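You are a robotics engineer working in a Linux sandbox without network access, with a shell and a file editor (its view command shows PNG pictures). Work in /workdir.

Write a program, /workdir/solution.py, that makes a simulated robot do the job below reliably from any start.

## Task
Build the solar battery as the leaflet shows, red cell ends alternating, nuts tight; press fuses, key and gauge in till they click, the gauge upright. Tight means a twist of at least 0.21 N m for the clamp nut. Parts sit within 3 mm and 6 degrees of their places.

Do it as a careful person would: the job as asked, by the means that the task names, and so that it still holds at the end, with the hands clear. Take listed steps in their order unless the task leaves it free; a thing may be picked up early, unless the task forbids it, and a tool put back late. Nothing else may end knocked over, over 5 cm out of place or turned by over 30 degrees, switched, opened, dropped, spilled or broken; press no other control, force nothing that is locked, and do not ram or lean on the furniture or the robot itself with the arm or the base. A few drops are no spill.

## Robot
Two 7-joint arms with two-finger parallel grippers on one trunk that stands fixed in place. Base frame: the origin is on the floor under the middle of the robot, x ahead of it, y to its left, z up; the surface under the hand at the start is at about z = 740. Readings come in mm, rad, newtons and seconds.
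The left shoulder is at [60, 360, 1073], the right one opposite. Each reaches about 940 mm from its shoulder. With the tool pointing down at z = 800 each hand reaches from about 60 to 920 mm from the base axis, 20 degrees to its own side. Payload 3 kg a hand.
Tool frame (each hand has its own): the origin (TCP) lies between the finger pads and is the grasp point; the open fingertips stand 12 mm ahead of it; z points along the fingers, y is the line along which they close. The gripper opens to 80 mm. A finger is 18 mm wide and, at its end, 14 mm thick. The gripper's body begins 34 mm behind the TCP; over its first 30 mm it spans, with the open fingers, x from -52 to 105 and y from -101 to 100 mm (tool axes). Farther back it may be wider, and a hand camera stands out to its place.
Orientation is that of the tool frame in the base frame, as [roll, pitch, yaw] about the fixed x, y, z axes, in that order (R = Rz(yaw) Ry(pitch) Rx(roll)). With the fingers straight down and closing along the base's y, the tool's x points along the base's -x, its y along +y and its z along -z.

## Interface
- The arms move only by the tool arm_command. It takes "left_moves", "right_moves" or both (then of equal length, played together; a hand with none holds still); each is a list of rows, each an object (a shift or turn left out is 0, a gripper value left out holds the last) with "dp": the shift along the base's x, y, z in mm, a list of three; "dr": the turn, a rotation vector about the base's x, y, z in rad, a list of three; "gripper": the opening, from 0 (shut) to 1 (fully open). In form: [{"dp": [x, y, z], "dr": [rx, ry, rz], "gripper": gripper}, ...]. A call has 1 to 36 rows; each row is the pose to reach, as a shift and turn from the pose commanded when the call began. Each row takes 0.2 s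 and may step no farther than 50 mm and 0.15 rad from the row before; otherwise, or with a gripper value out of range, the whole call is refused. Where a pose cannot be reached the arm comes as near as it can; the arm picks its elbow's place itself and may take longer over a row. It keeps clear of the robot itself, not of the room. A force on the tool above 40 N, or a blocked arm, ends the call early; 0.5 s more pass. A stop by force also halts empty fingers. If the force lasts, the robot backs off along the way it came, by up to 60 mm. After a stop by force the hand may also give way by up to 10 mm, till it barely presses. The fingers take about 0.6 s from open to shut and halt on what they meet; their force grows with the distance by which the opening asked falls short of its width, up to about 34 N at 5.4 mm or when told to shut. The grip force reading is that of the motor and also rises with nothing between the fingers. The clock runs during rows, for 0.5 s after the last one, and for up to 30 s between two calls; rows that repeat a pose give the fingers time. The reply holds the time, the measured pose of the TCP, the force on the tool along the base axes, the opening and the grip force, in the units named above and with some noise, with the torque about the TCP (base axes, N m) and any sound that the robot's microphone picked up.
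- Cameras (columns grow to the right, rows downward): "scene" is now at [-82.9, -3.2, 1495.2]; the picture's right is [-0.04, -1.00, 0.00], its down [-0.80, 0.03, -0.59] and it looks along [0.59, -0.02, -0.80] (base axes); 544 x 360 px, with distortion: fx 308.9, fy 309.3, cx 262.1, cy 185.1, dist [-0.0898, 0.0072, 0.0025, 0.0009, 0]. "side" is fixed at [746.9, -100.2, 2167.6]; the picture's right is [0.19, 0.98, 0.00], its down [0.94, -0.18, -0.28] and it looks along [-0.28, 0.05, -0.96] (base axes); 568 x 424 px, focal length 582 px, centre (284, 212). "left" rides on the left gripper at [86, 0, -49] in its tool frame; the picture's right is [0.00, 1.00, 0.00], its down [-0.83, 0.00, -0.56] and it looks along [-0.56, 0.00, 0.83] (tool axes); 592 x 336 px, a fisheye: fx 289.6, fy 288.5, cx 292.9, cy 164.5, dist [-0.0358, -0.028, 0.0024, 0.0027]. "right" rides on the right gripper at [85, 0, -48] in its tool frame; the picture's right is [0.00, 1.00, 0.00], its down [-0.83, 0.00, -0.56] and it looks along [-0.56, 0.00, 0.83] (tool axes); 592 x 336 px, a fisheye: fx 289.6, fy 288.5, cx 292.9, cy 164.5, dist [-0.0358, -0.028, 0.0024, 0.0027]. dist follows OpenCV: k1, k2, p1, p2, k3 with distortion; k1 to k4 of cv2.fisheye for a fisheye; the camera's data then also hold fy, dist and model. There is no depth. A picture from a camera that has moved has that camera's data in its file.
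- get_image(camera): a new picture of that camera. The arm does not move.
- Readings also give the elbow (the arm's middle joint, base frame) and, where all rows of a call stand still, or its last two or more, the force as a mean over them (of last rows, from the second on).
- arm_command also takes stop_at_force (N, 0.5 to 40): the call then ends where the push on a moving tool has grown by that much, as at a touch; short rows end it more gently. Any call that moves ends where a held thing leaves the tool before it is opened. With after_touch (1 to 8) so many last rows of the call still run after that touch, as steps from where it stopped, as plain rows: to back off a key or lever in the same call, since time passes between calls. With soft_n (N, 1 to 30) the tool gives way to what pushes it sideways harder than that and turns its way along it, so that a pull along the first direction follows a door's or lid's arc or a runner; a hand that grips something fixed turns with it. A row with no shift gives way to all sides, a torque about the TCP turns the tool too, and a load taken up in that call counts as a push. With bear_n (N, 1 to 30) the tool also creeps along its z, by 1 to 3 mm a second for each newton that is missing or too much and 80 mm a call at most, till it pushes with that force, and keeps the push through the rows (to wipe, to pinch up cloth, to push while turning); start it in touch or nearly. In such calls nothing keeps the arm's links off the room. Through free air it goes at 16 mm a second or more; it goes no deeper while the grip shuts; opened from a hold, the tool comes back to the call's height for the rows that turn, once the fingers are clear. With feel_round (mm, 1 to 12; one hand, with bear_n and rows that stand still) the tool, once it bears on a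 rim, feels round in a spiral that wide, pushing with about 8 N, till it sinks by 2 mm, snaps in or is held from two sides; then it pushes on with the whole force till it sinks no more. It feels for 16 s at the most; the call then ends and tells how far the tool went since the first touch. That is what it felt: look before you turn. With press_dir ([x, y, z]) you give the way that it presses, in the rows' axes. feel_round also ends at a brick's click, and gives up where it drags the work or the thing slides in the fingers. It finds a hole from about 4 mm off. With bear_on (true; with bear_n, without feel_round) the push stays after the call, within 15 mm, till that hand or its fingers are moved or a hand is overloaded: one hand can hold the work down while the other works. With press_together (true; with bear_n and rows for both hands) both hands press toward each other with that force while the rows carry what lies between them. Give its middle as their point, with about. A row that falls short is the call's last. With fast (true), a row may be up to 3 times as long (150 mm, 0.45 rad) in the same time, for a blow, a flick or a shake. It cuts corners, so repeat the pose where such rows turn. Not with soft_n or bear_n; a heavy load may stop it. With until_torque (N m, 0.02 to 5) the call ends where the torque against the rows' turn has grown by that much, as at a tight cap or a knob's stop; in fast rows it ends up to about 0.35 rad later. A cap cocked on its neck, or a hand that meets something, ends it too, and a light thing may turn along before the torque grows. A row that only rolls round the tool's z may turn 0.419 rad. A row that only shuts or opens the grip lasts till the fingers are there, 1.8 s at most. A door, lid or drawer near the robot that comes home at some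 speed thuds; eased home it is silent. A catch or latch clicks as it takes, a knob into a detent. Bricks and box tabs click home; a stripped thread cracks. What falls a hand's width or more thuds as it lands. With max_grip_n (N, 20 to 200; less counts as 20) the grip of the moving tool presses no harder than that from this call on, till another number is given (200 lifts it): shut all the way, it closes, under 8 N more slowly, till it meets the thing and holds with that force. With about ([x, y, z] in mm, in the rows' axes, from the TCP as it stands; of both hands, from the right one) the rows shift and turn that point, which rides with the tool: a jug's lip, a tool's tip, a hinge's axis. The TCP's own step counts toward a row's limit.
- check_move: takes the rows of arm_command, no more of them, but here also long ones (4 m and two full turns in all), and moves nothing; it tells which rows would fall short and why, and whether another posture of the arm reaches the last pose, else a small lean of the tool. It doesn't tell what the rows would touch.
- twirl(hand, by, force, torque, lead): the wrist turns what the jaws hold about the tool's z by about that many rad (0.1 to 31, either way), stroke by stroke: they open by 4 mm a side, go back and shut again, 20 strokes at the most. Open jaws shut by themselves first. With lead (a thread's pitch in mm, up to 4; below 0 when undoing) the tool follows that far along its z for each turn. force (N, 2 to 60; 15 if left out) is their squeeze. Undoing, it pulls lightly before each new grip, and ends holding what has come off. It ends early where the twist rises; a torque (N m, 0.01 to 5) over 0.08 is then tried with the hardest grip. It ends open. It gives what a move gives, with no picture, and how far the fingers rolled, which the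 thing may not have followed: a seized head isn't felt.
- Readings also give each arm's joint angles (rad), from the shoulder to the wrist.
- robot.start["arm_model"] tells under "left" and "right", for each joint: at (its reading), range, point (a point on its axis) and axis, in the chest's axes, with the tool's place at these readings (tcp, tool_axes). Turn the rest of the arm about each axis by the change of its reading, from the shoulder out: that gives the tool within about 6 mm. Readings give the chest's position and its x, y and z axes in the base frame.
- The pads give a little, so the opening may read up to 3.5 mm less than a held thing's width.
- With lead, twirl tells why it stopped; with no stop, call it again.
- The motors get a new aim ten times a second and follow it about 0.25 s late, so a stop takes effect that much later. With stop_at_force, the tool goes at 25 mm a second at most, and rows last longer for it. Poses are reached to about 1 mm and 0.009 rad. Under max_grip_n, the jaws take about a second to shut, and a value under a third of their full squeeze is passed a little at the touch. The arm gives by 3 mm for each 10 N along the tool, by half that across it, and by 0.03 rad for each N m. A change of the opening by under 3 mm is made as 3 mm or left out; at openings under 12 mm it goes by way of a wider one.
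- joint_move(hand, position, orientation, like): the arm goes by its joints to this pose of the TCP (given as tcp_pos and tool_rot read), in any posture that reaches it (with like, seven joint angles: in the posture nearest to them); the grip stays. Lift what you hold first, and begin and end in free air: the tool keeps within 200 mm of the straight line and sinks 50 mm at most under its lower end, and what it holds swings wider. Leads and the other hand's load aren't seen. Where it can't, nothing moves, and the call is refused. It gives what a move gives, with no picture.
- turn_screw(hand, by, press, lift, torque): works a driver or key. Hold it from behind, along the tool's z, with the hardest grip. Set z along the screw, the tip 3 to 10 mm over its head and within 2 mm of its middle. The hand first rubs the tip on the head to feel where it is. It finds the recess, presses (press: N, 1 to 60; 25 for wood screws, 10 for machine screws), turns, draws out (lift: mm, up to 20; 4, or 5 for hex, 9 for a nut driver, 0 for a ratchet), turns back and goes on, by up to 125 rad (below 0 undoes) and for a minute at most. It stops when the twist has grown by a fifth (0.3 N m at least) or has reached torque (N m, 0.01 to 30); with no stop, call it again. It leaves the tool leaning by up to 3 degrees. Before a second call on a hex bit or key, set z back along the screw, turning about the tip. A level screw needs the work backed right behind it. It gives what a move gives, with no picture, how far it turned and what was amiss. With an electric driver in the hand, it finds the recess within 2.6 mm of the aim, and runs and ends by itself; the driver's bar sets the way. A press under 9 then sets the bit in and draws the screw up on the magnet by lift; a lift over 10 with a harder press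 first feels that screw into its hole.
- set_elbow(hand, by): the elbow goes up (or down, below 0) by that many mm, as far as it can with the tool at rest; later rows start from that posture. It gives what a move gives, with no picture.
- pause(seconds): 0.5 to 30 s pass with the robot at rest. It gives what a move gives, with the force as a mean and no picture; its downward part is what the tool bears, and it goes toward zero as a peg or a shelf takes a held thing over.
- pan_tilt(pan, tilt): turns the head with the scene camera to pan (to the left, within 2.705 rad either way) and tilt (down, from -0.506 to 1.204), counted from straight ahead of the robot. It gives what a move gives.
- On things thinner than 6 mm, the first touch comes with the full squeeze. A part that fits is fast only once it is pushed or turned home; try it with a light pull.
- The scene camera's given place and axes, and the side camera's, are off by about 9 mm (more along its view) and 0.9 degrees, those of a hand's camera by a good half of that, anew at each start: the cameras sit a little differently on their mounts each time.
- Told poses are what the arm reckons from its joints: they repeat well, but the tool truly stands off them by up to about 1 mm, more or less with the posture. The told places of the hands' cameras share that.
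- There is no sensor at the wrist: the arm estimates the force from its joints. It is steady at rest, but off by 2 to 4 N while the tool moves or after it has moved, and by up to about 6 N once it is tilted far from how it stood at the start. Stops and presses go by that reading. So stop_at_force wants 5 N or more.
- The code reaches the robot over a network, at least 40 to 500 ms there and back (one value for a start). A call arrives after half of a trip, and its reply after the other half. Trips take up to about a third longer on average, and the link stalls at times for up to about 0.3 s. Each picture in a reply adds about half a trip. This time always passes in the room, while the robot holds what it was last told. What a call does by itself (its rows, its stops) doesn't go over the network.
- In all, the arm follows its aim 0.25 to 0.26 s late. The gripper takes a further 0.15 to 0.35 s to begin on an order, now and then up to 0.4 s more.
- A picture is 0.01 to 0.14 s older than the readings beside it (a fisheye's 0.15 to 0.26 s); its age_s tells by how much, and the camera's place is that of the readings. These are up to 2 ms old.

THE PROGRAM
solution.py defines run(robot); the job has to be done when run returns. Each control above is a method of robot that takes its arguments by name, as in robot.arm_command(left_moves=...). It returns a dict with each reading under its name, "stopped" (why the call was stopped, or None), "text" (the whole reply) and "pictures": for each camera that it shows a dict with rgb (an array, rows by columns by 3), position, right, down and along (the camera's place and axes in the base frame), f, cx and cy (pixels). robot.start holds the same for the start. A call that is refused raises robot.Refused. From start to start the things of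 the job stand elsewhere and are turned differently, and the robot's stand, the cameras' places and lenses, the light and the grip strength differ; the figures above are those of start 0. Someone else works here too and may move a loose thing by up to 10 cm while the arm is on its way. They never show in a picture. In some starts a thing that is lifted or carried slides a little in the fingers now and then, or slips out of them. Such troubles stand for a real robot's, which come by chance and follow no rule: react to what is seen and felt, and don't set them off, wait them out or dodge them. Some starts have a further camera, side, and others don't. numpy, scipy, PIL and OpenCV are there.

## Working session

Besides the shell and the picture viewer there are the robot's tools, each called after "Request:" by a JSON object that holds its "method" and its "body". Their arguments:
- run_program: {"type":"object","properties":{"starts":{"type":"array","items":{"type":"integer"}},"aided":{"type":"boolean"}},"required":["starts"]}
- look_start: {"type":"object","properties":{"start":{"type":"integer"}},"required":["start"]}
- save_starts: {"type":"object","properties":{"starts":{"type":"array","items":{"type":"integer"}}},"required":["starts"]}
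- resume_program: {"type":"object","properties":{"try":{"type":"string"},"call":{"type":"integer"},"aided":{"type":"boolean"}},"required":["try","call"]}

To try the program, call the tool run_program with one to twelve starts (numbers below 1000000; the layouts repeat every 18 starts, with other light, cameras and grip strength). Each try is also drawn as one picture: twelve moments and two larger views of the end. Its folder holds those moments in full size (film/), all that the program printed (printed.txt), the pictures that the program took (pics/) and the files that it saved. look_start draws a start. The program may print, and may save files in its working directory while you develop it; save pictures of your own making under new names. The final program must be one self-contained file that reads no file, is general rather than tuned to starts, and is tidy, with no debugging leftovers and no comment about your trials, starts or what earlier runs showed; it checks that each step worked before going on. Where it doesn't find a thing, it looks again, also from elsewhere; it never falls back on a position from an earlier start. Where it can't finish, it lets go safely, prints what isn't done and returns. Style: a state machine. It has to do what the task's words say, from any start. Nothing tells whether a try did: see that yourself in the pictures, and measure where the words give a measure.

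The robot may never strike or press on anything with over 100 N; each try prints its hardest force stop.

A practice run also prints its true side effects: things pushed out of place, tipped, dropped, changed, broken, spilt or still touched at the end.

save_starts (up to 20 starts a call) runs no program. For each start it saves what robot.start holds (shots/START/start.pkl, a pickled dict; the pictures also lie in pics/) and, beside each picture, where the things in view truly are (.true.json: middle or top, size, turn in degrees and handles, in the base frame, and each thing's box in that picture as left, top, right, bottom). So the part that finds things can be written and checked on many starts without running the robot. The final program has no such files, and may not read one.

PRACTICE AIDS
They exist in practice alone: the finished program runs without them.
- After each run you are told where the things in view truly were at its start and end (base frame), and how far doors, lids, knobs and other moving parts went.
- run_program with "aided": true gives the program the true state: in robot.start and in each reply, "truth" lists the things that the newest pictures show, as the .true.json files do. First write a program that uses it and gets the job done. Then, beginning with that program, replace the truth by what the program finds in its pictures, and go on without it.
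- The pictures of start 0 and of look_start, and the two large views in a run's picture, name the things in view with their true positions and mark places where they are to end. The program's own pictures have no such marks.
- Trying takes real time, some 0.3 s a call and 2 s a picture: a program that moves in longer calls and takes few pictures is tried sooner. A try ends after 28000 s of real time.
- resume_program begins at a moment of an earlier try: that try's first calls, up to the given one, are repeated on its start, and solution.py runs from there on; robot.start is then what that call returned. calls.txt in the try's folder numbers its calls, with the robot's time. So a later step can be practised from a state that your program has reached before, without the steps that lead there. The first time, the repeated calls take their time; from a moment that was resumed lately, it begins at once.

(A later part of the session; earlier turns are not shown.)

```bash
cd /workdir && cat src/j_job.py; cat build.py dev.py devrun.py smoke.py t6.py tr.sh
```

```text
# ---------------------------------------------------------------- the job

SURVEY_SPOTS = [(-200, 400), (-40, 400), (130, 400), (130, 140), (-40, 140), (-200, 140)]
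CASE_VIEWS = [(290, 0.9, 0.55), (290, 0.0, 0.7), (270, -1.2, 0.35), (250, -2.5, 0.2)]
NEAR = Leeway((6, 6, 2), (0.01, 0.01, 0.15))
SIGHTED = Leeway((4, 4, 2), (0.004, 0.004, 0.03))
MOST_TROUBLES, TIGHT = 7, 0.3


class Job(Mover):
    """The state machine. Each state is a method that returns the next one.

    clues are the places at which things were last known that have to be looked for again.
    """

    def __init__(self, robot):
        super().__init__(robot)
        self.steps, self.views, self.clues = leaflet_steps(), [], []
        self.step = self.steps[0]
        self.plan = self.on_table = None

    def run(self, state):
        while state:
            try:
                state = state()
            except (Trouble, self.robot.Refused) as trouble:
                print(f"{self.step.shape.name}: {trouble}")
                self.step.troubles += 1
                state = self.recover if self.step.troubles < MOST_TROUBLES + 3 else None

    # ------------------------------------------------------------ knowing where things are

    def find_case(self):
        T = find_case(View(self.robot.start["pictures"]["scene"], Lens()))
        self.case = Thing(CASE, pose([*T[:2, 3], TABLE_Z], rot(Z * heading(T))))
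        behind = Shape("room for the leaflet", [box(300, 600, (0, 4), "white")], step=10)
        self.things = [self.case, Thing(behind, self.case.T @ pose([225, 0, 130], LEAFLET.rests[0]))]
        return self.survey

    def look_over_table(self, arm):
        views = [self.look_at(arm, apply(self.case.T, [x, arm.side * y, 0]), 300,
                              (0, -0.5 * arm.side, 0.5 * arm.side), (0.15, 0.35, 0.55, 0.75)) for x, y in SURVEY_SPOTS]
        return [view for view in views if view]

    def survey(self):
        views = []
        for arm in self.arms:
            own = self.look_over_table(arm)
            own += [self.look_at(arm, apply(self.case.T, [-40, 0, 35]), distance, arm.side * yaw * np.array([1, 0.8, 0.6]),
                                 (lean, lean + 0.2, lean - 0.2)) for distance, yaw, lean in CASE_VIEWS]
            own = [view for view in own if view]
            self.case.T = calibrate_on_case(arm.lens, own[-7:]).T
            views += own
        self.case.T = fit(CASE, shifted(self.case.T, Z * (TABLE_Z - self.case.T[2, 3])), views, STANDING, reaches=(3, 2, 1.5))
        chart = Chart(views, [self.case, find_leaflet(views, self.case)])
        chart.find([PRESSURE_PLATE, FULL_RACK, BLOCK] + [CELL] * 4)
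        chart.find([LINK] * 3 + [GAUGE, KEY, NUT, NUT, *FUSES.values()])
        chart.find(list(TERMINALS.values()))
        self.things, self.on_table = chart.things, chart.on_table
        for thing in list(self.things):
            if thing.shape is FULL_RACK:
                thing.shape = RACK
                self.things += [Thing(INSULATOR, thing.T @ pose([0, y, RACK_FLOOR])) for y in RACK_Y]
        self.discover(views)
        return self.choose

    def missing(self):
        return list((Counter(step.shape for step in self.steps) - Counter(thing.shape for thing in self.things)).elements())

    def discover(self, views):
        """Adds the missing parts that the views show, however they lie."""
        if self.missing():
            self.things += Chart(views, self.things, self.on_table).find(self.missing(), rests=9)
        for gauge in (thing for thing in self.things if thing.shape is GAUGE and not thing.fitted):
            others = self.around(gauge)
            if near := best_views(views, gauge.middle, others, 4):
                gauge.T = dial_upward(gauge.T, near, others)

    def lose(self, thing):
        self.things.remove(thing)
        self.clues.append(np.r_[thing.middle[:2], TABLE_Z])

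    def search(self):
        views = []
        while self.clues:
            clue = self.clues.pop()
            arm = min(self.arms, key=lambda arm: length(clue - arm.pivots[0]))
            views += [self.look_at(arm, clue, 290, yaw + np.array([0, 0.4, -0.4]), (0.3, 0.1, 0.5)) for yaw in (-1.1, 0, 1.1)]
        views = [view for view in views if view]
        self.discover(views)
        for arm in self.arms:
            if self.missing():
                views += self.look_over_table(arm)
                self.discover(views)
        if self.step.shape in self.missing():
            raise Trouble("it is nowhere to be seen")
        return self.choose

    # ------------------------------------------------------------ taking a part

    def choose(self):
        todo = [step for step in self.steps if not step.part]
        if not todo or todo[0].troubles >= MOST_TROUBLES:
            return self.finish
        self.step, self.plan = todo[0], None
        if self.clues or self.step.shape in self.missing():
            return self.search
        self.plan = next_plan(self.arms, self.things, todo, self.case, self.on_table)
        if not self.plan:
            raise Trouble("no hand can take it to its place")
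        return self.approach

    def widest(self, T, width, things):
        """How far the fingers can open round a part of this width."""
        plays = [play for play in (9, 6, 4) if clearance(T, width + 2 * play, things) >= 1]
        return min(width + 2 * max(plays, default=LEAST_PLAY), FULL_OPENING)

    def approach(self):
        part, hold = self.plan.part, self.plan.holds[0]
        planned, others = part.T, self.around(part)
        opening = self.widest(part.T @ hold.grip.T, hold.grip.width, others)
        if not self.go(hold.arm, [shifted(part.T @ hold.grip.T, Z * HOVER)], opening):
            raise Trouble(f"there is no way to the {part.shape.name}")
        self.views = [self.look(hold.arm)]
        self.sight(part, NEAR)
        off = pose_error(part.shape, part.T, planned)
        return self.grasp if length(off[:3]) < 6 and length(off[3:]) < 0.2 else self.choose

    def sight(self, part, leeway, least=0.5):
        """Fits the part to the newest views."""
        others = self.around(part)
        T = fit(part.shape, part.T, self.views, leeway, others, (6, 5, 4, 3, 2, 2, 1.5))
        if judged(part.shape, T, self.views[-2:], others).quality < least:
            raise Trouble(f"the {part.shape.name} is not where it was")
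        part.T = dial_upward(T, self.views, others) if part.shape is GAUGE else T

    def close_in(self, hold, part, leeway, lowest):
        """Lets the open hand down round a part, looking at it on the way, and shuts the fingers."""
        arm, grip = hold.arm, hold.grip
        arm.line(shifted(part.T @ grip.T, Z * 40))
        self.views.append(self.look(arm))
        self.sight(part, leeway)
        goal = part.T @ grip.T
        goal[2, 3] = max(goal[2, 3], lowest)
        arm.line(shifted(goal, Z * 32))
        if arm.touch(goal, 8, 4.5):
            raise Trouble(f"the {arm.name} hand met something on its way to the {part.shape.name}")
        self.views.append(self.look(arm))
        self.sight(part, leeway, 0.3)
        arm.grip = grip
        arm.fingers(0)
        if arm.has_lost() or arm.opening > grip.width + 1.5:
            raise Trouble(f"the fingers did not close on the {part.shape.name}")
        arm.held, arm.in_hand = part, squared(inv(arm.T) @ part.T, grip)

    def watch(self, arm):
        """Looks at the part in the hand. Returns the view."""
        part, view = arm.held, self.look(arm)
        if arm.has_lost():
            raise Trouble(f"the {part.shape.name} has slipped out of the hand")
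        part.T = fit(part.shape, part.T, [view], Leeway((0.3, 1, 0.05), (0.002, 0.002, 0.002), arm.T[:3, :3]), (), (3, 2, 1.5, 1.5))
        arm.in_hand = inv(arm.T) @ part.T
        return view

    def grasp(self):
        part, hold = self.plan.part, self.plan.holds[0]
        level = max(TABLE_Z, foot_of(part))
        self.close_in(hold, part, NEAR, (part.T @ hold.grip.T)[2, 3] + level - foot_of(part) - 0.5)
        self.watch(hold.arm)
        hold.arm.line(shifted(hold.arm.T, Z * HOVER), shift=25)
        return self.hand_over if len(self.plan.holds) > 1 else self.carry

    def hand_over(self):
        part, (first, second) = self.plan.part, self.plan.holds[:2]
        giver, taker = first.arm, second.arm
        if not self.go(giver, [second.meeting @ inv(giver.in_hand)]):
            raise Trouble("there is no way to the meeting place")
        self.watch(giver)
        if not self.go(taker, [shifted(part.T @ second.grip.T, Z * 90)], second.grip.width + 10):
            raise Trouble("there is no way to the meeting place")
        self.views, leeway = [self.look(taker)], Leeway((4, 4, 4), (0.05, 0.05, 0.05))
        self.sight(part, leeway)
        self.close_in(second, part, leeway, TABLE_Z)
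        giver.held = None
        self.plan.holds.pop(0)
        giver.fingers(first.grip.width + 10)
        giver.line(giver.T @ pose(-Z * 70), shift=20)
        self.watch(taker)
        self.park(giver, giver.side * self.case.T[1, 3] + 120)
        return self.hand_over if len(self.plan.holds) > 1 else self.carry

    # ------------------------------------------------------------ setting it down

    def carry(self):
        arm, part, step = self.plan.holds[0].arm, self.plan.part, self.step
        fitting = part.shape is step.shape and length(self.plan.target[:3, 3] - apply(self.case.T, step.place[:3, 3])) < 1
        if not self.go(arm, [shifted(self.plan.target @ inv(arm.in_hand), Z * (70 + step.entry * fitting))]):
            raise Trouble(f"there is no way to the place of the {part.shape.name}")
        self.views = [self.watch(arm)]
        return self.insert if fitting else self.put_down

    def put_down(self):
        arm, part = self.plan.holds[0].arm, self.plan.part
        arm.line(shifted(self.plan.target @ inv(arm.in_hand), Z * 12), shift=25)
        arm.touch(shifted(arm.T, -Z * 18), 6, 1.5)
        self.release(arm)
        self.lose(part)
        self.discover(self.views)
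        if part.shape not in self.missing():
            self.clues.pop()
        return self.choose

    def release(self, arm):
        """Lets go and rises, with a view from down there and one from above."""
        part, arm.held = arm.held, None
        arm.fingers(self.widest(arm.T, arm.grip.width, self.around(part)))
        self.views = [self.look(arm)]
        arm.line(shifted(arm.T, Z * 75), shift=20)
        self.views.append(self.look(arm))

    def seat(self):
        """The step's place, as the newest views show it."""
        others = [thing for thing in self.things if thing is not self.case]
        frame = fit(CASE, self.case.T, self.views, SIGHTED, others, (5, 4, 3, 2, 2, 1.5))
        note("case", pose_error(CASE, frame, self.case.T)[:3], edge_match(CASE, frame, self.views, others))
        seat = frame @ inv(self.case.T) @ self.plan.target
        if self.step.shape is LINK or self.step.shape in TERMINALS.values():
            posts = []
            for cell in (thing for thing in self.things if thing.shape is CELL):
                if abs(apply(inv(self.case.T), cell.middle)[1] - self.step.place[1, 3]) < 33:
                    T = fit(CELL, frame @ inv(self.case.T) @ cell.T, self.views, Leeway((1, 1, 1), (0.01, 0.01, 0.02)),
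                            [thing for thing in self.things if thing is not cell], (4, 3, 2, 2, 1.5))
                    both = apply(T, [(x, 0, WASHER_TOP) for x in (-POST_X, POST_X)])
                    posts.append(both[length(both - seat[:3, 3]).argmin()])
            seat = pose(np.mean(posts, 0), seat[:3, :3])
        return seat

    def insert(self):
        arm, step = self.plan.holds[0].arm, self.step
        arm.line(shifted(self.seat() @ inv(arm.in_hand), Z * (step.entry + 18)), shift=25)
        self.views.append(self.watch(arm))
        self.place = self.seat()
        goal, clicks = self.place @ inv(arm.in_hand), arm.clicks

        def height():
            return arm.T[2, 3] - goal[2, 3]

        arm.line(shifted(goal, Z * (step.entry + 4)))
        arm.touch(shifted(goal, -Z * 8), 7, 2)
        note("sunk", arm.T[:3, 3] - goal[:3, 3], arm.force)
        if height() > step.entry - 3:
            arm.press(10, 3, feel_round=3)
            note("felt", arm.T[:3, 3] - goal[:3, 3], arm.force)
        if height() > step.entry - 3:
            raise Trouble("it does not go in")
        if step.ending == "screw":
            return self.tighten
        if step.ending == "click" or height() > 4:
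            arm.press(28 if step.ending == "click" else 12)
            note("pressed", arm.T[:3, 3] - goal[:3, 3], arm.force)
        if height() > 4 or (step.ending == "click" and arm.clicks == clicks):
            raise Trouble("it does not go home")
        self.release(arm)
        return self.check

    def tighten(self):
        arm, nut = self.plan.holds[0].arm, self.plan.part
        goal, arm.held = self.place @ inv(arm.in_hand), None
        for _ in range(4):
            tight = arm.twirl(22, TIGHT)
            height = arm.T[2, 3] - goal[2, 3]
            note("twirl", tight, arm.T[:3, 3] - goal[:3, 3])
            arm.line(shifted(goal, Z * max(height, 0.0)))
            if tight:
                break
        else:
            raise Trouble("it does not come tight")
        arm.held, arm.in_hand = nut, inv(arm.T) @ self.place
        self.release(arm)
        return self.check

    def check(self):
        part, others = self.plan.part, self.around(self.plan.part)
        seat = self.seat()
        T = fit(part.shape, seat, self.views, Leeway((3, 3, 3), (0.05, 0.05, 0.05)), others)
        off, quality = pose_error(part.shape, T, seat), judged(part.shape, T, self.views, others).quality
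        note("check", off[:3], np.degrees(off[3:]).round(1), quality)
        if part.shape is GAUGE:
            note("dial", np.degrees(heading(inv(seat) @ dial_upward(T, self.views, others))))
        if quality < 0.35:
            raise Trouble("it does not sit in its place")
        part.T, part.fitted, self.step.part = self.plan.target, True, part
        return self.choose

    # ------------------------------------------------------------ when something went wrong

    def recover(self):
        """Frees the hands. A part that is still held is put down, any other one is looked for."""
        plan, self.plan = self.plan, None
        if plan:
            self.step.setbacks.update(hold.grip for hold in plan.holds[:2])
        for arm in self.arms:
            if arm.held and arm.has_lost():
                arm.held = None
            if not arm.held and arm.grip and arm.opening < arm.grip.width + 3:
                arm.fingers(arm.grip.width + 6)
        for arm in sorted(self.arms, key=lambda arm: arm.T[2, 2]):
            if not arm.held or arm.T[2, 2] < -0.8:
                arm.line(self.cruising(arm, shifted(arm.T, Z * 70 * (arm.T[2, 3] < 1100)), 0), shift=20)
        for arm in self.arms:
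            if arm.held:
                self.plan = Planner(self.arms, self.around(), Counter()).unload(arm, self.on_table)
                return self.carry
        if plan and plan.part in self.things:
            self.lose(plan.part)
        return self.choose

    def finish(self):
        for arm in self.arms:
            self.park(arm, 100)
        left = [step.shape.name for step in self.steps if not step.part]
        print("not done: " + ", ".join(left) if left else "the battery is built")


def squared(in_hand, grip):
    """A part's pose in the hand once the pads have turned it square and pushed it to the middle."""
    in_hand = turned(in_hand, swing(in_hand[:3, :3] @ grip.T[:3, 1], Y), apply(in_hand, grip.T[:3, 3]))
    return shifted(in_hand, -Y * apply(in_hand, grip.T[:3, 3])[1])


def run(robot):
    job = Job(robot)
    job.run(job.find_case)
"""build.py [dev] [snap=RUN:CALL] [stop=N] [extra.py]"""
import glob,sys,pickle,base64,zlib
src=''.join(open(f).read() for f in sorted(glob.glob('/workdir/src/*.py')))
for a in sys.argv[1:]:
    if a=='dev': src+=open('/workdir/devrun.py').read()
    elif a.startswith('snap='):
        run,n=a[5:].split(':'); d=pickle.load(open(glob.glob(f'/workdir/runs/{run}*/rec.pkl')[0],'rb'))['snaps'][int(n)]
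        src+='\nSNAP=%r\n'%base64.b64encode(zlib.compress(pickle.dumps(d))).decode()
    elif a.startswith('stop='): src+='\nSTOP_AFTER=%s\n'%a[5:]
    else: src+=open(a).read()
open('/workdir/solution.py','w').write(src)
compile(src,'solution.py','exec')
import glob,pickle,sys,time
_src=''.join(open(f).read() for f in sorted(glob.glob('/workdir/src/*.py')))
open('/workdir/tmp/_all.py','w').write(_src)
exec(compile(_src,'/workdir/tmp/_all.py','exec'))
from geo import mosaic,lab,grid
np.set_printoptions(precision=2,suppress=True,linewidth=170)
def draw(view,things,scale=2,others=(),crop=None,flip=True):
    im=cv2.resize(np.clip(view.image,0,255).astype(np.uint8),None,fx=scale,fy=scale,interpolation=cv2.INTER_CUBIC)
    allp=[]
    for t in things:
        P=apply(t.T,t.shape.contours(apply(inv(t.T),view.eye))[0])
        P=P[view.sees(P+0.5*unit(view.eye-P),[o for o in list(things)+list(others) if o is not t])]
        uv=(view.project(P)+0.5)*scale-0.5; allp.append(uv)
        for u,v in uv: cv2.circle(im,(int(round(u*4)),int(round(v*4))),3,(255,0,255),-1,cv2.LINE_AA,2)
    if crop is not None:
        c=((view.project(np.array(crop[0],float))+0.5)*scale).astype(int); r=crop[1]
        im=cv2.getRectSubPix(im,(2*r,2*r),(float(c[0]),float(c[1])))
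    return np.ascontiguousarray(im[::-1,::-1]) if flip and view.fisheye else im
PAL=np.array([(0,90,0),(255,0,0),(255,130,0),(255,255,0),(160,255,60),(0,80,255),(190,140,100),(90,0,110),(128,128,128),(255,255,255),(0,255,255),(0,255,255)])
def classes(view):
    c=view.colours[:10]; return (PAL[c.argmax(0)]*(c.max(0)[...,None]/255)).astype(np.uint8)
def tool_of(reply,name):
    return pose(reply[name+'_tcp_pos'],Rotation.from_euler('xyz',reply[name+'_tool_rot']).as_matrix()),reply[name+'_grip_width']
def load_views(run):
    """-> start, lenses, list of (camera, View, call no)"""
    L=pickle.load(open(f'runs/{run}/rec.pkl','rb'))
    lenses={k:Lens() for k in ('left','right','scene','side')}; hands={}; out=[]
    for n,(name,kw,r) in enumerate(L):
        for a in ('left','right'):
            if a+'_tcp_pos' in r: hands[a]=tool_of(r,a)
        for cam,p in (r.get('pictures') or {}).items():
            out.append((cam,View(p,lenses[cam],list(hands.values())),n))
    return L[0][2],lenses,out
def truth(k):
    seen={}
    for f in glob.glob(f'shots/{k}/pics/*.true.json'):
        for t in __import__('json').load(open(f))['things']: seen[(t['name'],tuple(t['centre']))]=t
    return list(seen.values())
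import os
SURVEYS={k:f'006_start{k}' for k in (0,1,2)}|{k:f'008_start{k}' for k in (3,4,5,6,8,11,14,16)}
def survey(k):
    s,lenses,V=load_views(SURVEYS[k]); f=f'tmp/cal{k}.pkl'
    if not os.path.exists(f):
        d={}
        for cam in ('right','left'):
            case=calibrate_on_case(lenses[cam],[v for c,v,n in V if c==cam and n>0][-7:]); d[cam]=(lenses[cam].mount,case.T)
        pickle.dump(d,open(f,'wb'))
    d=pickle.load(open(f,'rb'))
    for cam in d: lenses[cam].mount=d[cam][0]
    views=[v for c,v,n in V if c in d and n>0]
    T=d['right'][1].copy(); T[2,3]=TABLE_Z
    return s,V,views,Thing(CASE,fit(CASE,T,views,STANDING,reaches=(3,2,1.5)))
ALL=[FULL_RACK,CASE,BLOCK,RACK,LEAFLET,KEY,GAUGE,INSULATOR,CELL,LINK,PRESSURE_PLATE,NUT,*FUSES.values(),*TERMINALS.values()]
BYNAME={s.name:s for s in ALL}
def saved(k): return [Thing(BYNAME[n],T,quality=q) for n,T,q in pickle.load(open(f'tmp/things{k}.pkl','rb'))]
class Run:
    """a recorded try: view(n) and the things as the program believed them at that call"""
    def __init__(s,name):
        s.dir=glob.glob(f'/workdir/runs/{name}*')[0]; d=pickle.load(open(s.dir+'/rec.pkl','rb')); s.log=d['log']; s.n0=d['n0']; s.snaps=d['snaps']; s.ev={e[0]:e for e in d['events']}
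        s.pics={}
        for f in glob.glob(s.dir+'/pics/*.json'):
            if 'true' not in f: s.pics.setdefault(tuple(__import__('json').load(open(f))['position']),[]).append(f[:-5]+'.png')
    def picture(s,n,cam):
        p=dict(s.log[n-s.n0][2]['pictures'][cam]); fs=s.pics[tuple(p['position'])]
        f=[f for f in fs if os.path.basename(f) in (f'{n:03d}_{cam}.png',f'{n-s.n0:03d}_{cam}.png')] or fs
        p['rgb']=np.ascontiguousarray(cv2.imread(f[0])[...,::-1]); return p
    def view(s,n):
        _,cam,th,hands,mount,greens=s.ev[n]; L=Lens(); L.mount=mount; L.greens=list(greens)
        return View(s.picture(n,cam),L,hands)
    def things(s,n): return [Thing(BYNAME[k],T) for k,T in s.ev[n][2] if k in BYNAME]
    def tool(s,n): return s.ev[n][3][s.ev[n][1]=='left'][0]

# ================= development only =================
import pickle as _pk, time as _tm, traceback as _tb, base64 as _b64, zlib as _zl
np.set_printoptions(precision=2,suppress=True,linewidth=170)
SNAP=None; STOP_AFTER=99; OFFLINE=False
_ALL=[FULL_RACK,CASE,BLOCK,RACK,LEAFLET,KEY,GAUGE,INSULATOR,CELL,LINK,PRESSURE_PLATE,NUT,*FUSES.values(),*TERMINALS.values()]
def note(*a): print('   ',*[round(x,2) if isinstance(x,float) else x for x in a])
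class Recorder:
    def __init__(s,robot,start=None,n=0):
        s._r=robot; s.start=dict(start or {},**robot.start); s.Refused=robot.Refused; s.n=s.n0=n; s.log=[('start',{},s.strip(s.start))]; s.snaps={}; s.events=[]
    def strip(s,r): return {k:({c:{a:b for a,b in p.items() if a!='rgb'} for c,p in v.items()} if k=='pictures' else v) for k,v in r.items()}
    def __getattr__(s,name):
        if name.startswith('_'): raise AttributeError(name)
        f=getattr(s._r,name)
        def call(**kw):
            s.n+=1
            r=f(**kw); s.log.append((name,kw,s.strip(r)))
            t=' | '.join(l for l in r.get('text','').split('\n') if l and not l.startswith(('time_s','left_','right_','chest','head pan','left joints','right joints','taken')))
            for a,b in (('the force on the tool changed by as much as was asked',''),('; the commanded pose now lies on the row\'s line, as far along as the tool got',''),('; the commanded pose is now the measured one',''),('tool went since the first touch','went')): t=t.replace(a,b)
            if t and not t.endswith('hand): '): print(f'      [{s.n}] {name}:',t[:300])
            return r
        return call
    def dump(s):
        if not OFFLINE: _pk.dump(dict(log=s.log,snaps=s.snaps,n0=s.n0,events=s.events),open('rec.pkl','wb'))
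def snapshot(j):
    ix=lambda t:None if t is None or t not in j.things else j.things.index(t)
    return dict(n=j.robot.n,start={k:v for k,v in j.robot.start.items() if k!='pictures'},things=[(t.shape.name,t.T.copy(),t.fitted) for t in j.things],
      steps=[(ix(s.part),s.troubles) for s in j.steps],on_table=np.packbits(j.on_table),
      arms=[dict(mount=a.lens.mount,greens=list(a.lens.greens),ready=a.ready,T=a.T,joints=a.joints,opening=a.opening) for a in j.arms])
def restore(j,d):
    by={s.name:s for s in _ALL}
    j.things=[Thing(by[n],T,f) for n,T,f in d['things']]; j.case=j.things[0]; j.on_table=np.unpackbits(d['on_table'])[:len(CHART_X)*len(CHART_Y)]>0
    for s,(i,t) in zip(j.steps,d['steps']): s.part=None if i is None else j.things[i]; s.troubles=t
    for a,e in zip(j.arms,d['arms']):
        a.lens.mount=e['mount']; a.lens.greens=list(e['greens'])
        for k in ('ready','T','joints','opening'): setattr(a,k,e[k])
def _wrap(name):
    f=getattr(Job,name)
    def g(j):
        if name=='choose':
            j.robot.snaps[j.robot.n]=snapshot(j)
            if sum(s.part is not None for s in j.steps)>=STOP_AFTER: print('STOP at call',j.robot.n); return None
        n=j.robot.n; r=f(j)
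        if name=='choose' and j.plan and r==j.approach:
            p=j.plan; gd=lambda g:f"w{g.width:.0f} p{g.T[:3,3].round(0)} z{g.T[:3,2].round(2)}"+' rough'*g.rough
            print(f'@{n} {p.part.shape.name} at {p.part.middle.round(0)} {p.holds[0].arm.name} '+' > '.join(gd(h.grip) for h in p.holds)+f' to {p.target[:3,3].round(0)} yaw {yaw_and_tilt(p.target@p.holds[-1].grip.T)[0]:.1f} cpu {_tm.process_time():.0f}')
        return r
    g.__name__=name; setattr(Job,name,g)
_wrap('choose')
_look=Mover.look
def _dev_look(j,arm):
    v=_look(j,arm); v.n=j.robot.n
    j.robot.events.append((v.n,arm.name,[(t.shape.name,t.T.copy()) for t in j.things],[(a.T,a.opening) for a in j.arms],arm.lens.mount.copy(),list(arm.lens.greens)))
    return v
Mover.look=_dev_look
_sight=Job.sight
def _dev_sight(j,part,leeway,*a):
    T=part.T
    try: _sight(j,part,leeway,*a)
    finally:
        e=pose_error(part.shape,part.T,T)
        note('sight',j.views[-1].n,e[:3].round(1),np.degrees(e[3:]).round(1),judged(part.shape,part.T,j.views[-2:],j.around(part)).quality)
Job.sight=_dev_sight
_sih=Job.watch
def _dev_sih(j,arm):
    view=_sih(j,arm); p=arm.held
    F=fit(p.shape,p.T,[view],Leeway((5,.5,5),(.003,.2,.003),arm.T[:3,:3]),(),(8,6,4,3,2,1.5,1.5)); e=pose_error(p.shape,inv(arm.T)@F,arm.in_hand)
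    note('in hand',view.n,e[:3].round(1),np.degrees(e[4]).round(1),'w',arm.opening,judged(p.shape,p.T,[view],()).quality,judged(p.shape,F,[view],()).quality); return view
Job.watch=_dev_sih
_disc=Job.discover
def _dev_disc(j,views):
    old=list(j.things); _disc(j,views)
    for t in j.things:
        if t not in old: note('FOUND',t.shape.name,t.middle.round(0),'up',t.T[2,:3].round(2),t.quality)
    if j.missing(): note('MISSING',[s.name for s in j.missing()])
Job.discover=_dev_disc
def run(robot):
    d=SNAP and _pk.loads(_zl.decompress(_b64.b64decode(SNAP)))
    robot=Recorder(robot,d and d['start'],d['n'] if d else 0)
    try:
        job=Job(robot)
        if d: restore(job,d)
        job.run(job.choose if d else job.find_case)
    except Exception: print(_tb.format_exc()[-1500:])
    finally:
        robot.dump(); print('.'*1500); print('calls',robot.n,'cpu',round(_tm.process_time()),'done',sum(s.part is not None for s in job.steps),'troubles',[(s.shape.name,s.troubles) for s in job.steps if s.troubles])
"""runs the built solution on the kinematic mock, with the survey's result taken from tmp/things{k}.pkl"""
import sys,pickle,os,numpy as np
from mock import Mock
G={'__name__':'solution'}; import types; mod=types.ModuleType('solution'); sys.modules['solution']=mod; G=mod.__dict__
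exec(compile(open('/workdir/solution.py').read(),'solution.py','exec'),G); G['OFFLINE']=True; globals().update({k:v for k,v in G.items() if not k.startswith('__')})
G['fit']=lambda shape,T,*a,**k:T
G['dial_upward']=lambda T,*a:T
G['note']=lambda *a:None
G['judged']=lambda s,T,*a:Thing(s,T,quality=0.9)
def _discover(j,views): j.things.append(j.plan.part); j.plan.part.T=j.plan.target
Job.discover=_discover
for k in map(int,sys.argv[1:]):
    m=Mock(k,G); by={s.name:s for s in _ALL}
    def survey(j):
        th=[Thing(by[n],T) for n,T,q in pickle.load(open(f'tmp/things{k}.pkl','rb'))]; r=[t for t in th if t.shape is FULL_RACK][0]; r.shape=RACK
        j.things=th+[Thing(INSULATOR,r.T@pose([0,y,RACK_FLOOR])) for y in RACK_Y]; j.case=th[0]; m.job=j
        g=lattice(CHART_X,CHART_Y); j.on_table=(g[:,0]>240)&(g[:,0]<950)&(g[:,1]>-600)&(g[:,1]<700)
        return j.choose
    Job.survey=survey
    if G['SNAP']:
        d=pickle.loads(G['_zl'].decompress(G['_b64'].b64decode(G['SNAP'])))
        for n,e in zip(('right','left'),d['arms']):
            a=m.arms[n]; a.T,a.joints=e['T'],e['joints']; m.state.update({n+'_tcp_pos':a.T[:3,3].tolist(),n+'_tool_rot':Rotation.from_matrix(a.T[:3,:3]).as_euler('xyz').tolist(),n+'_joint angles':a.joints.tolist(),n+'_grip_width':e['opening']})
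        def rs(j,d,f=restore): f(j,d); m.job=j
        G['restore']=rs
    run(m); print('start',k,'calls',m.calls,'rows',m.rows)
from t6split import *
from mock import Mock
def gd(g): return f"w{g.width:.0f} p{g.T[:3,3].round(0)} z{g.T[:3,2].round(2)}"+' rough'*g.rough
verbose=len(sys.argv)==2
g=lattice(CHART_X,CHART_Y); on_table=(g[:,0]>240)&(g[:,0]<950)&(g[:,1]>-600)&(g[:,1]<700)
for k in map(int,sys.argv[1:]):
    th=split(saved(k)); m=Mock(k,globals()); arms=[Arm(m,'right'),Arm(m,'left')]; case=th[0]; out=''; steps=leaflet_steps(); T0=time.time(); moves=0
    while steps:
        st=steps[0]; parts=[t for t in th if t.shape is st.shape and not t.fitted]; t0=time.time()
        if not parts: out+=' [%s missing]'%st.shape.name; steps.pop(0); continue
        p=next_plan(arms,th,steps,case,on_table) if moves<5 else None
        if p is None:
            P=Planner(arms,[t for t in th if t is not parts[0]],Counter())
            out+=f' [NO PLAN {st.shape.name} lifts {len(P.holds(parts[0].T,st.shape.grips))//2} {len(P.holds(parts[0].T,pinches(parts[0])))//2} at {parts[0].middle}]'; part=parts[0]; part.T=case.T@st.place
        else:
            part=p.part; final=length(p.target[:3,3]-(case.T@st.place)[:3,3])<1
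            out+=' '+p.holds[0].arm.name[0]+'>'*(len(p.holds)-1)+('' if final else f'({part.shape.name}{"~"*p.holds[0].grip.rough})')
            if verbose or p.holds[0].grip.rough: print(part.shape.name,p.holds[0].arm.name,' > '.join(gd(h.grip) for h in p.holds),'cost %.1f'%p.cost,round(time.time()-t0,1),'' if final else ('ASIDE',part.middle,p.target[:3,3]))
            part.T=p.target
            if not final: moves+=1; continue
        part.fitted=True; steps.pop(0); moves=0
    print(k,out,round(time.time()-T0),flush=True)
#!/bin/bash
# tr.sh RUN [before] [after]: context of each trouble
for d in runs/$1*; do echo "=== $d"; grep -v "^\.\.\.\." $d/printed.txt | awk '!(s==$0){print} {s=$0}' | grep -E -B${2:-4} -A${3:-2} "^[a-z ]+: |Traceback|MISSING" | cut -c1-${4:-175} | head -${5:-40}; done
```

```bash
cd /workdir && ls runs | tail -20; ls runs/015_start9; cat mock.py t6split.py vw.py crop.py lg.py ed.py x_dbg.py
```

```text
008_start11
008_start14
008_start16
008_start3
008_start4
008_start5
008_start6
008_start8
009_start0
010_start0
011_start0
012_start0
013_start0
014_start0
015_start10
015_start12
015_start19
015_start24
015_start7
015_start9
calls.txt
film
film.png
pics
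printed.txt
rec.pkl
solution.py
"""kinematic stand-in for the robot (smoke tests only)"""
import pickle,numpy as np,copy
class Mock:
    class Refused(Exception): pass
    def __init__(s,k,G):
        s.G=G; s.start=pickle.load(open(f'/workdir/shots/{k}/start.pkl','rb')); s.state={k:v for k,v in s.start.items() if k!='pictures'}
        s.arms={n:G['Arm'](s,n) for n in('left','right')}; s.rows=0; s.calls=0
        for a in s.arms.values(): a.limits=a.limits+[-0.1,0.1]
    def reply(s): return dict(s.state,stopped=None,text='')
    def arm_command(s,**kw):
        G=s.G; s.calls+=1
        for n,a in s.arms.items():
            rows=kw.get(n+'_moves')
            if not rows: continue
            assert 1<=len(rows)<=36
            P=[G['pose'](a.T[:3,3]+r.get('dp',0),G['rot'](r.get('dr',[0,0,0]))@a.T[:3,:3]) for r in rows]
            for p,q in zip([a.T]+P,P):
                assert G['length'](p[:3,3]-q[:3,3])<=50.01 and G['length'](G['rotvec'](p@G['inv'](q)))<=0.1501,'row too long'
            j=a.follow(a.joints,P); s.rows+=len(rows)
            if j is None: print('MOCK: out of reach',n,P[-1][:3,3])
            else: a.joints=j
            a.T=P[-1]
            s.state[n+'_tcp_pos']=a.T[:3,3].tolist(); s.state[n+'_tool_rot']=G['Rotation'].from_matrix(a.T[:3,:3]).as_euler('xyz').tolist(); s.state[n+'_joint angles']=a.joints.tolist()
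            for r in rows:
                if 'gripper' in r:
                    s.state[n+'_grip_width']=80*r['gripper'] or s.job.arms[n=='left'].grip.width-1
        if 'bear_n' in kw: return dict(s.reply(),text='heard: snap')
        return s.reply()
    def joint_move(s,hand,position,orientation,like):
        s.arms[hand].joints=np.array(like); s.state[hand+'_joint angles']=like; s.calls+=1; return s.reply()
    def twirl(s,**kw): return dict(s.reply(),stopped='the twist at the wrist rose to the torque asked for')
    def get_image(s,camera): return {'pictures':{camera:s.start['pictures'][camera]},'text':''}
if __name__=='__main__':
    import sys,runpy,os
    G=runpy.run_path('/workdir/solution.py'); os.chdir('/workdir/tmp')
    for k in map(int,sys.argv[1:]):
        m=Mock(k,G); G['run'](m); print('start',k,'calls',m.calls,'rows',m.rows)
from dev import *
def split(th):
    r=[t for t in th if t.shape is FULL_RACK][0]
    return [t for t in th if t is not r]+[Thing(RACK,r.T)]+[Thing(INSULATOR,r.T@pose([0,y,RACK_FLOOR])) for y in RACK_Y]
"""vw.py RUN n n n ... [z=zoom] [raw] : the hand pictures with the believed things, cropped round the fingers"""
from dev import *
R=Run(sys.argv[1]); ns=[int(a) for a in sys.argv[2:] if a.isdigit()]; z=[float(a[2:]) for a in sys.argv if a.startswith('z=')]; ims=[]
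for n in ns:
    v=R.view(n); sc=z[0] if z else 1
    im=draw(v,[] if 'raw' in sys.argv else R.things(n),scale=sc,flip=False)
    if z: im=im[-int(min(336,400/sc*1.0)*sc):,int(293*sc)-200:int(293*sc)+200] if 'top' not in sys.argv else im[:400,int(293*sc)-200:int(293*sc)+200]
    im=np.ascontiguousarray(im); cv2.putText(im,str(n),(4,16),0,0.55,(255,255,0),2); ims.append(im)
c=3 if z else 2
while len(ims)%c: ims.append(ims[0]*0)
cv2.imwrite('tmp/a.png',np.vstack([np.hstack(ims[i:i+c]) for i in range(0,len(ims),c)])[...,::-1])
"""crop.py NAME RUN:n ... [z=4] [raw] : crops round the believed thing"""
from dev import *
name=sys.argv[1]; z=[float(a[2:]) for a in sys.argv if a.startswith('z=')] or [4]; ims=[]; Rs={}
for a in sys.argv[2:]:
    if ':' not in a: continue
    r,n=a.split(':'); R=Rs.setdefault(r,Run(r)); v=R.view(int(n))
    t=min((t for t in R.things(int(n)) if t.shape.name==name),key=lambda t:length(t.middle-v.eye))
    t.T=fit(t.shape,t.T,[v],Leeway((1,1,1),(.01,.01,.02)))
    im=draw(v,[] if 'raw' in sys.argv else [t],scale=z[0],crop=(t.middle,200),flip=True); cv2.putText(im,a,(4,16),0,0.55,(255,255,0),2); ims.append(im)
while len(ims)%3: ims.append(ims[0]*0)
cv2.imwrite('tmp/a.png',np.vstack([np.hstack(ims[i:i+3]) for i in range(0,len(ims),3)])[...,::-1])
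"""lg.py RUN from to : calls in brief"""
import sys,pickle,glob,numpy as np
np.set_printoptions(precision=2,suppress=True,linewidth=190)
d=pickle.load(open(glob.glob(f'runs/{sys.argv[1]}*/rec.pkl')[0],'rb')); L=d['log']
for n in range(int(sys.argv[2]),int(sys.argv[3])+1):
    if n-d['n0']>=len(L): break
    name,kw,r=L[n-d['n0']]
    if name=='get_image': print(n,'image',kw['camera']); continue
    h=kw.get('hand') or ('left' if 'left_moves' in kw else 'right'); rows=kw.get(h+'_moves',[])
    print(n,name[:5],h[0],f"t{r['time_s']}",len(rows),np.array(rows[-1]['dp']) if rows else '',rows[0].get('gripper','') if rows else '',{k:v for k,v in kw.items() if 'moves' not in k and k!='hand'} or '','->',r[h+'_tcp_pos'],r[h+'_tool_rot'] if len(sys.argv)>4 else '','F',r[h+'_contact_force'],'w',r[h+'_grip_width'],r[h+'_grip_force'],(r['stopped'] or '')[:20])
def sub(f,a,b):
    f='/workdir/'+f; s=open(f).read(); assert s.count(a)==1,(f,s.count(a),a); open(f,'w').write(s.replace(a,b))
def cut(f,a,b,new):
    """replace from the start of a up to (not including) b"""
    f='/workdir/'+f; s=open(f).read(); i=s.index(a); j=s.index(b,i) if b else len(s); open(f,'w').write(s[:i]+new+s[j:])

_route=Mover.route
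def _r(j,arm,goal,opening):
    r=_route(j,arm,goal,opening)
    if r is None:
        print('NO ROUTE',arm.name,arm.T[:3,3],arm.joints,'->',goal[:3,3],yaw_and_tilt(goal),'room there',j.room_for(arm,goal,opening),'here',j.room_for(arm,arm.T,arm.opening))
        a,b=j.cruising(arm,arm.T,0),j.cruising(arm,goal,0); c=arm.course(arm.joints,arm.T,a); print(' up',a[:3,3],c)
        if c:
            c=arm.course(c[1],a,b); print(' across',c)
            if c: print(np.round([j.room_for(arm,T,arm.opening) for T in between(a,b,c[0])]))
    return r
Mover.route=_r
```

View /workdir/start0/pics/000_scene.png

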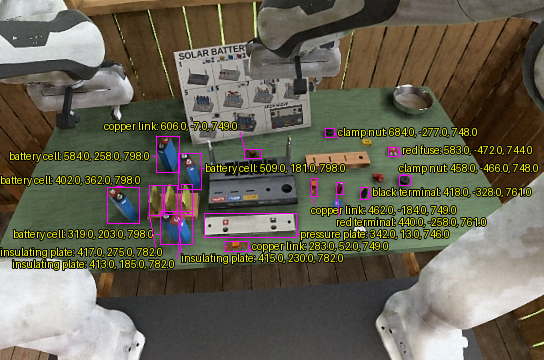

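```bash
cd /workdir && grep -v "^\.\.\.\." runs/015_start9/printed.txt | awk '!(s==$0){print} {s=$0}' | grep -v "sight\|case \[" | cut -c1-170 | head -150
```

```text
    FOUND cell [335. 361. 798.] up [ 0. -0.  1.] 0.79
@42 red fuse at [ 287. -193.  744.] left w29 p[-9.  0. 12.] z[1. 0. 0.] > w29 p[ 0.  0. 36.] z[-0.15 -0.   -0.99] to [439.  98. 760.] yaw -0.0 cpu 32
    in hand 52 [-0.6 -0.1  0.4] -0.1 w 28.5 0.65 0.69
    in hand 56 [-0.9  0.3 -0.2] 1.9 w 28.5 0.37 0.71
    in hand 67 [-2.1  0.6  1.5] 0.2 w 28.5 0.61 0.76
    in hand 70 [-0.8 -0.   1.3] 4.7 w 28.5 0.63 0.78
    in hand 72 [-0.6 -0.   1.1] 4.9 w 28.5 0.6 0.72
    sunk [ 0.04  0.14 11.88] [-0.9 -0.4  0.5]
      [75] arm_command: the right went: [1.7, -0.7, -7.6] | stopped in row 3 (right hand): it sank and bears again, or is held from two sides
    felt [ 1.94 -0.26  4.18] [-1.3  0.3  0.3]
      [77] arm_command: heard: snap
    pressed [ 2.44  0.74 -1.22] [-2.2 -1.8  9.5]
    check [ 1.21  0.68 -0.89] [-0.1 -2.   0.1] 0.81
@82 blue fuse at [ 477. -337.  744.] right w29 p[-10.   0.  12.] z[0.99 0.   0.15] > w9 p[ 0.  0. 30.] z[ 0.  0. -1.] to [439.  52. 760.] yaw -1.6 cpu 34
    in hand 91 [ 0.7  0.  -0.3] -0.9 w 28.5 0.68 0.7
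    in hand 94 [-0.2  0.8 -1.2] -1.0 w 28.5 0.38 0.64
    in hand 105 [-0.2 -0.6 -2. ] -5.1 w 8.3 0.48 0.8
    in hand 108 [-1.3 -0.2 -0.5] 1.1 w 8.3 0.58 0.75
    in hand 110 [-1.6 -0.2 -0.1] 1.2 w 8.3 0.51 0.72
    sunk [-0.04 -0.32  4.  ] [-1.5  1.1  0.6]
      [113] arm_command: heard: snap
    pressed [ 0.36 -0.62 -1.5 ] [-3.7 -0.6  4.6]
    check [-0.01 -0.09 -0.  ] [0.9 0.8 0.4] 0.78
@118 yellow fuse at [ 319. -316.  744.] left w29 p[-11.   0.  17.] z[0.96 0.   0.3 ] > w9 p[ 0.  0. 30.] z[ 0.  0. -1.] to [439.   6. 760.] yaw 1.6 cpu 37
    in hand 128 [-2.4 -0.2  0.7] 0.1 w 28.5 0.59 0.73
    in hand 132 [ 0.8  0.  -0.5] -0.6 w 28.5 0.51 0.54
    in hand 143 [-0.6  1.2  1. ] 0.8 w 8.3 0.36 0.64
    in hand 148 [-3.5  0.   2. ] 0.5 w 8.3 0.39 0.55
    in hand 150 [-3.2  0.9  1. ] -0.6 w 8.3 0.35 0.77
    sunk [ 0.68  1.   12.4 ] [ 0.2 -1.1 -0.6]
      [153] arm_command: the right went: [1.1, -2.5, -7.6] | stopped in row 3 (right hand): it sank and bears again, or is held from two sides
    felt [ 1.98 -1.5   5.  ] [-0.3 -0.1  0.1]
      [155] arm_command: heard: snap
    pressed [ 2.08 -1.4  -0.3 ] [-1.4  0.6  5.1]
    check [ 0.02  0.57 -0.33] [-0.4  0.6  0.1] 0.89
@160 key at [ 628. -211.  750.] right w34 p[-9.  0. 26.] z[0.88 0.   0.48] > w9 p[ 0.  0. 34.] z[ 0.  0. -1.] to [439. -46. 756.] yaw -1.6 cpu 40
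    in hand 171 [-3.9  0.2  2.5] -1.5 w 33.3 0.44 0.58
      [172] arm_command: stopped in row 6 (right hand): the held thing left the tool
key: the right arm was stopped: stopped in row 6 (right hand): the held thing left the tool; the commanded pose is now the measured one
    FOUND key [ 626. -212.  750.] up [-0.95  0.   -0.31] 0.73
@181 key at [ 626. -212.  750.] right w34 p[-8.  0. 23.] z[0.95 0.   0.31] > w9 p[ 0.  0. 34.] z[ 0.  0. -1.] to [439. -46. 756.] yaw -1.6 cpu 42
    in hand 190 [-1.4  0.5  0.7] -0.7 w 33.3 0.5 0.66
    in hand 193 [ 0.5  0.5 -1.5] -0.3 w 33.3 0.52 0.69
    in hand 205 [-2.6  0.1  2.1] 0.1 w 8.3 0.62 0.69
    in hand 210 [-2.1 -0.5  2.1] -0.6 w 8.3 0.53 0.65
    in hand 212 [-2.9 -0.4  2.6] -1.3 w 8.3 0.53 0.69
    sunk [ 0.49  0.21 16.53] [-1.4 -0.2 -1.6]
      [215] arm_command: the left went: [0.2, -0.1, -0.8] | heard: snap | stopped in row 3 (left hand): it sank and bears again, or is held from two sides
    felt [ 0.49 -0.09  2.03] [-1.9  0.2  1.2]
    pressed [ 0.49 -0.09  1.93] [-4.1  2.9  8.3]
    check [-0.11 -0.25  0.23] [0.5 0.4 0.6] 0.65
@222 gauge at [ 427. -191.  753.] right w38 p[ 0.  0. 28.] z[ 0.  0. -1.] to [ 439. -100.  758.] yaw 0.8 cpu 44
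    in hand 232 [-1.3  0.3  1.1] -0.8 w 36.8 0.47 0.52
    in hand 235 [-0.8  0.5  0.3] -1.1 w 36.8 0.59 0.7
    in hand 237 [ 0.3  0.2 -0.5] -0.8 w 36.8 0.65 0.68
    sunk [ 1.06  0.99 11.15] [1.2 1.2 0.1]
      [240] arm_command: the right went: [1.4, 1.0, -11.6] | stopped in row 3 (right hand): it sank and bears again, or is held from two sides
    felt [ 2.46  2.09 -0.55] [-0.2  0.   0.4]
      [242] arm_command: heard: snap
    pressed [ 2.66  1.99 -2.25] [-1.7 -1.6  6.3]
    check [ 0.13  0.28 -0.12] [-0.8  0.7  0. ] 0.75
    dial -1.0
@247 insulating plate at [425. 297. 782.] left w8 p[19.  0. 70.] z[-0.3   0.   -0.96] to [519.  44. 748.] yaw 3.1 cpu 46
    in hand 256 [-0.9  0.1  0.1] -0.9 w 7.7 0.71 0.82
    in hand 261 [-0.4  0.7 -0.8] -0.1 w 7.7 0.33 0.78
    in hand 263 [ 0.2  0.2 -1.5] -0.2 w 7.7 0.71 0.84
    sunk [-0.09 -0.33 -0.29] [-2.1  1.6  2.4]
    check [-0.38 -0.03  0.1 ] [-0.3 -0.2  0.5] 0.91
@269 insulating plate at [430. 252. 782.] left w58 p[-0.  0. 69.] z[ 0.   -0.15 -0.99] to [519.  -0. 748.] yaw -1.6 cpu 48
    in hand 281 [-0.1 -0.   0. ] 0.4 w 57.6 0.61 0.65
    in hand 285 [-0.4 -0.  -0.1] 0.7 w 57.6 0.72 0.78
    in hand 287 [0.  0.1 1.2] 2.5 w 57.6 0.79 0.79
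    sunk [ 0.21 -0.5   0.04] [-0.1  3.   3.9]
    check [-0.14  0.47  0.42] [ 0.6 -0.6 -0.2] 0.77
@293 insulating plate at [420. 342. 783.] left w8 p[19.  0. 70.] z[-0.3   0.   -0.96] to [519. -44. 748.] yaw 3.1 cpu 49
    in hand 302 [-0.9 -0.  -0.1] -1.0 w 7.7 0.72 0.76
    in hand 306 [-0.2  0.1 -1.4] -0.2 w 7.7 0.7 0.83
    in hand 308 [-0.   0.  -1.1] -0.3 w 7.7 0.8 0.9
    sunk [ 0.65 -0.47 -0.89] [-1.5  2.2  1. ]
    check [ 0.05 -0.2   0.4 ] [-0.  -0.3  0.1] 0.93
@314 cell at [524. 212. 798.] left w52 p[ 0. -1. 98.] z[ 0.    0.3  -0.96] to [519.  66. 748.] yaw -1.6 cpu 51
    in hand 323 [-0.2  0.2 -0.5] 0.4 w 52.0 0.7 0.81
    in hand 326 [ 0.2 -0.1 -0.1] 0.1 w 52.0 0.82 0.84
    in hand 328 [ 0.2  0.  -0.5] 0.2 w 52.0 0.75 0.8
    sunk [ 0.29 -0.61 -0.77] [-0.6  0.2 -1.1]
    check [ 0.32 -0.27 -0.74] [-0.2 -0.2 -0.5] 0.8
@334 cell at [608. -76. 798.] left w52 p[-0.  1. 98.] z[ 0.   -0.3  -0.96] to [519.  22. 748.] yaw -1.6 cpu 53
    in hand 343 [ 0.1  0.5 -0.2] 0.5 w 51.8 0.5 0.69
    in hand 346 [ 0.2 -0.   0.3] 0.6 w 51.8 0.7 0.76
    in hand 348 [-0.2  0.  -0.7] -0.4 w 51.8 0.56 0.61
    sunk [ 0.33 -0.08 -0.23] [-3.6 -0.1 -0.8]
    check [-0.03 -0.25 -0.35] [-0.3 -0.1 -0.6] 0.74
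@354 cell at [598.  82. 798.] left w52 p[ 0. -1. 98.] z[ 0.    0.3  -0.96] to [519. -22. 748.] yaw -1.6 cpu 55
    in hand 363 [-0.1  0.   0.9] 1.0 w 52.0 0.78 0.85
    in hand 366 [-1.4 -0.2  2.3] 0.6 w 52.0 0.61 0.81
    in hand 368 [-0.3 -0.1 -0.1] 0.8 w 52.0 0.64 0.72
    sunk [ 0.18 -0.07 -0.46] [-1.3 -0.8 -2.4]
    check [ 0.39 -0.49  0.46] [-0.7 -0.  -0.2] 0.68
@374 cell at [335. 361. 798.] right w52 p[ 0.  0. 96.] z[ 0.  0. -1.] to [519. -66. 748.] yaw 1.6 cpu 56
    in hand 385 [-0.  -0.9 -0. ] 0.8 w 52.0 0.46 0.73
      [386] arm_command: stopped in row 4 (right hand): the held thing left the tool
cell: the right arm was stopped: stopped in row 4 (right hand): the held thing left the tool; the commanded pose is now the measured one
    FOUND cell [337. 364. 798.] up [-0.  0.  1.] 0.73
@397 cell at [337. 364. 798.] right w52 p[ 0. -0. 97.] z[ 0.    0.15 -0.99] to [519. -66. 748.] yaw 1.6 cpu 59
    in hand 408 [-0.1 -0.1  0.5] 1.4 w 52.0 0.66 0.76
    in hand 411 [0.5 1.3 0.5] 1.1 w 52.0 0.4 0.79
    in hand 413 [0.9 0.9 0.3] 1.5 w 52.0 0.45 0.78
    sunk [-0.3   0.07 30.62] [-0.5 -0.8 -3.1]
      [416] arm_command: the right went: [0.2, 1.7, -31.3] | stopped in row 3 (right hand): it sank and bears again, or is held from two sides
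    felt [ 0.1   2.17 -0.68] [-1.  -0.6 -3.3]
    check [-0.72  2.43 -1.13] [ 1.4 -0.3 -0.1] 0.79
@421 link at [ 440. -489.  749.] right w15 p[ 0.  0. 17.] z[ 0.  0. -1.] to [535.  44. 855.] yaw 1.6 cpu 60
    in hand 432 [ 0.2 -0.1 -0.1] 0.4 w 14.4 0.68 0.7
    in hand 435 [-2.2  0.6  0.6] -2.0 w 14.4 0.38 0.76
    in hand 437 [ 2.7  0.5 -2.8] 4.9 w 14.4 0.54 0.73
    sunk [0.25 0.07 0.29] [-0.1 -0.8  0.8]
    check [-0.55  0.93  0.36] [1.  0.1 0.3] 0.79
@443 link at [ 425. -257.  750.] right w15 p[ 0.  0. 17.] z[ 0.  0. -1.] to [505.  -0. 855.] yaw 1.6 cpu 62
    in hand 452 [-0.3  0.1  0.2] -0.7 w 14.4 0.71 0.76
      [453] arm_command: stopped in row 4 (right hand): the held thing left the tool
link: the right arm was stopped: stopped in row 4 (right hand): the held thing left the tool; the commanded pose is now the measured one
    FOUND link [ 405. -238.  747.] up [-1.  0.  0.] 0.76
@462 link at [ 715. -265.  750.] right w15 p[-0.  1. 20.] z[ 0.   -0.43 -0.9 ] to [505.  -0. 855.] yaw 1.6 cpu 63
link: the link is not where it was
    FOUND link [ 643. -244.  749.] up [ 0. -0.  1.] 0.81
@477 link at [ 643. -244.  749.] right w15 p[ 0. -0. 18.] z[ 0.    0.15 -0.99] to [505.  -0. 855.] yaw 1.6 cpu 64
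    in hand 486 [-1.   0.1  1. ] 0.4 w 14.4 0.77 0.81
    in hand 489 [-2.1  0.1  0.5] -0.7 w 14.4 0.55 0.75
    in hand 491 [ 1.1 -0.1 -2.7] 1.8 w 14.4 0.51 0.73
    sunk [ 0.52 -0.    1.65] [-0.2 -1.2 -0.6]
    check [0.47 1.02 0.97] [1.3 0.  0.5] 0.81
link: no hand can take it to its place
not done: link, red terminal, black terminal, pressure plate, nut, nut
calls 513 cpu 114 done 14 troubles [('key', 1), ('cell', 1), ('link', 2), ('link', 7)]
```

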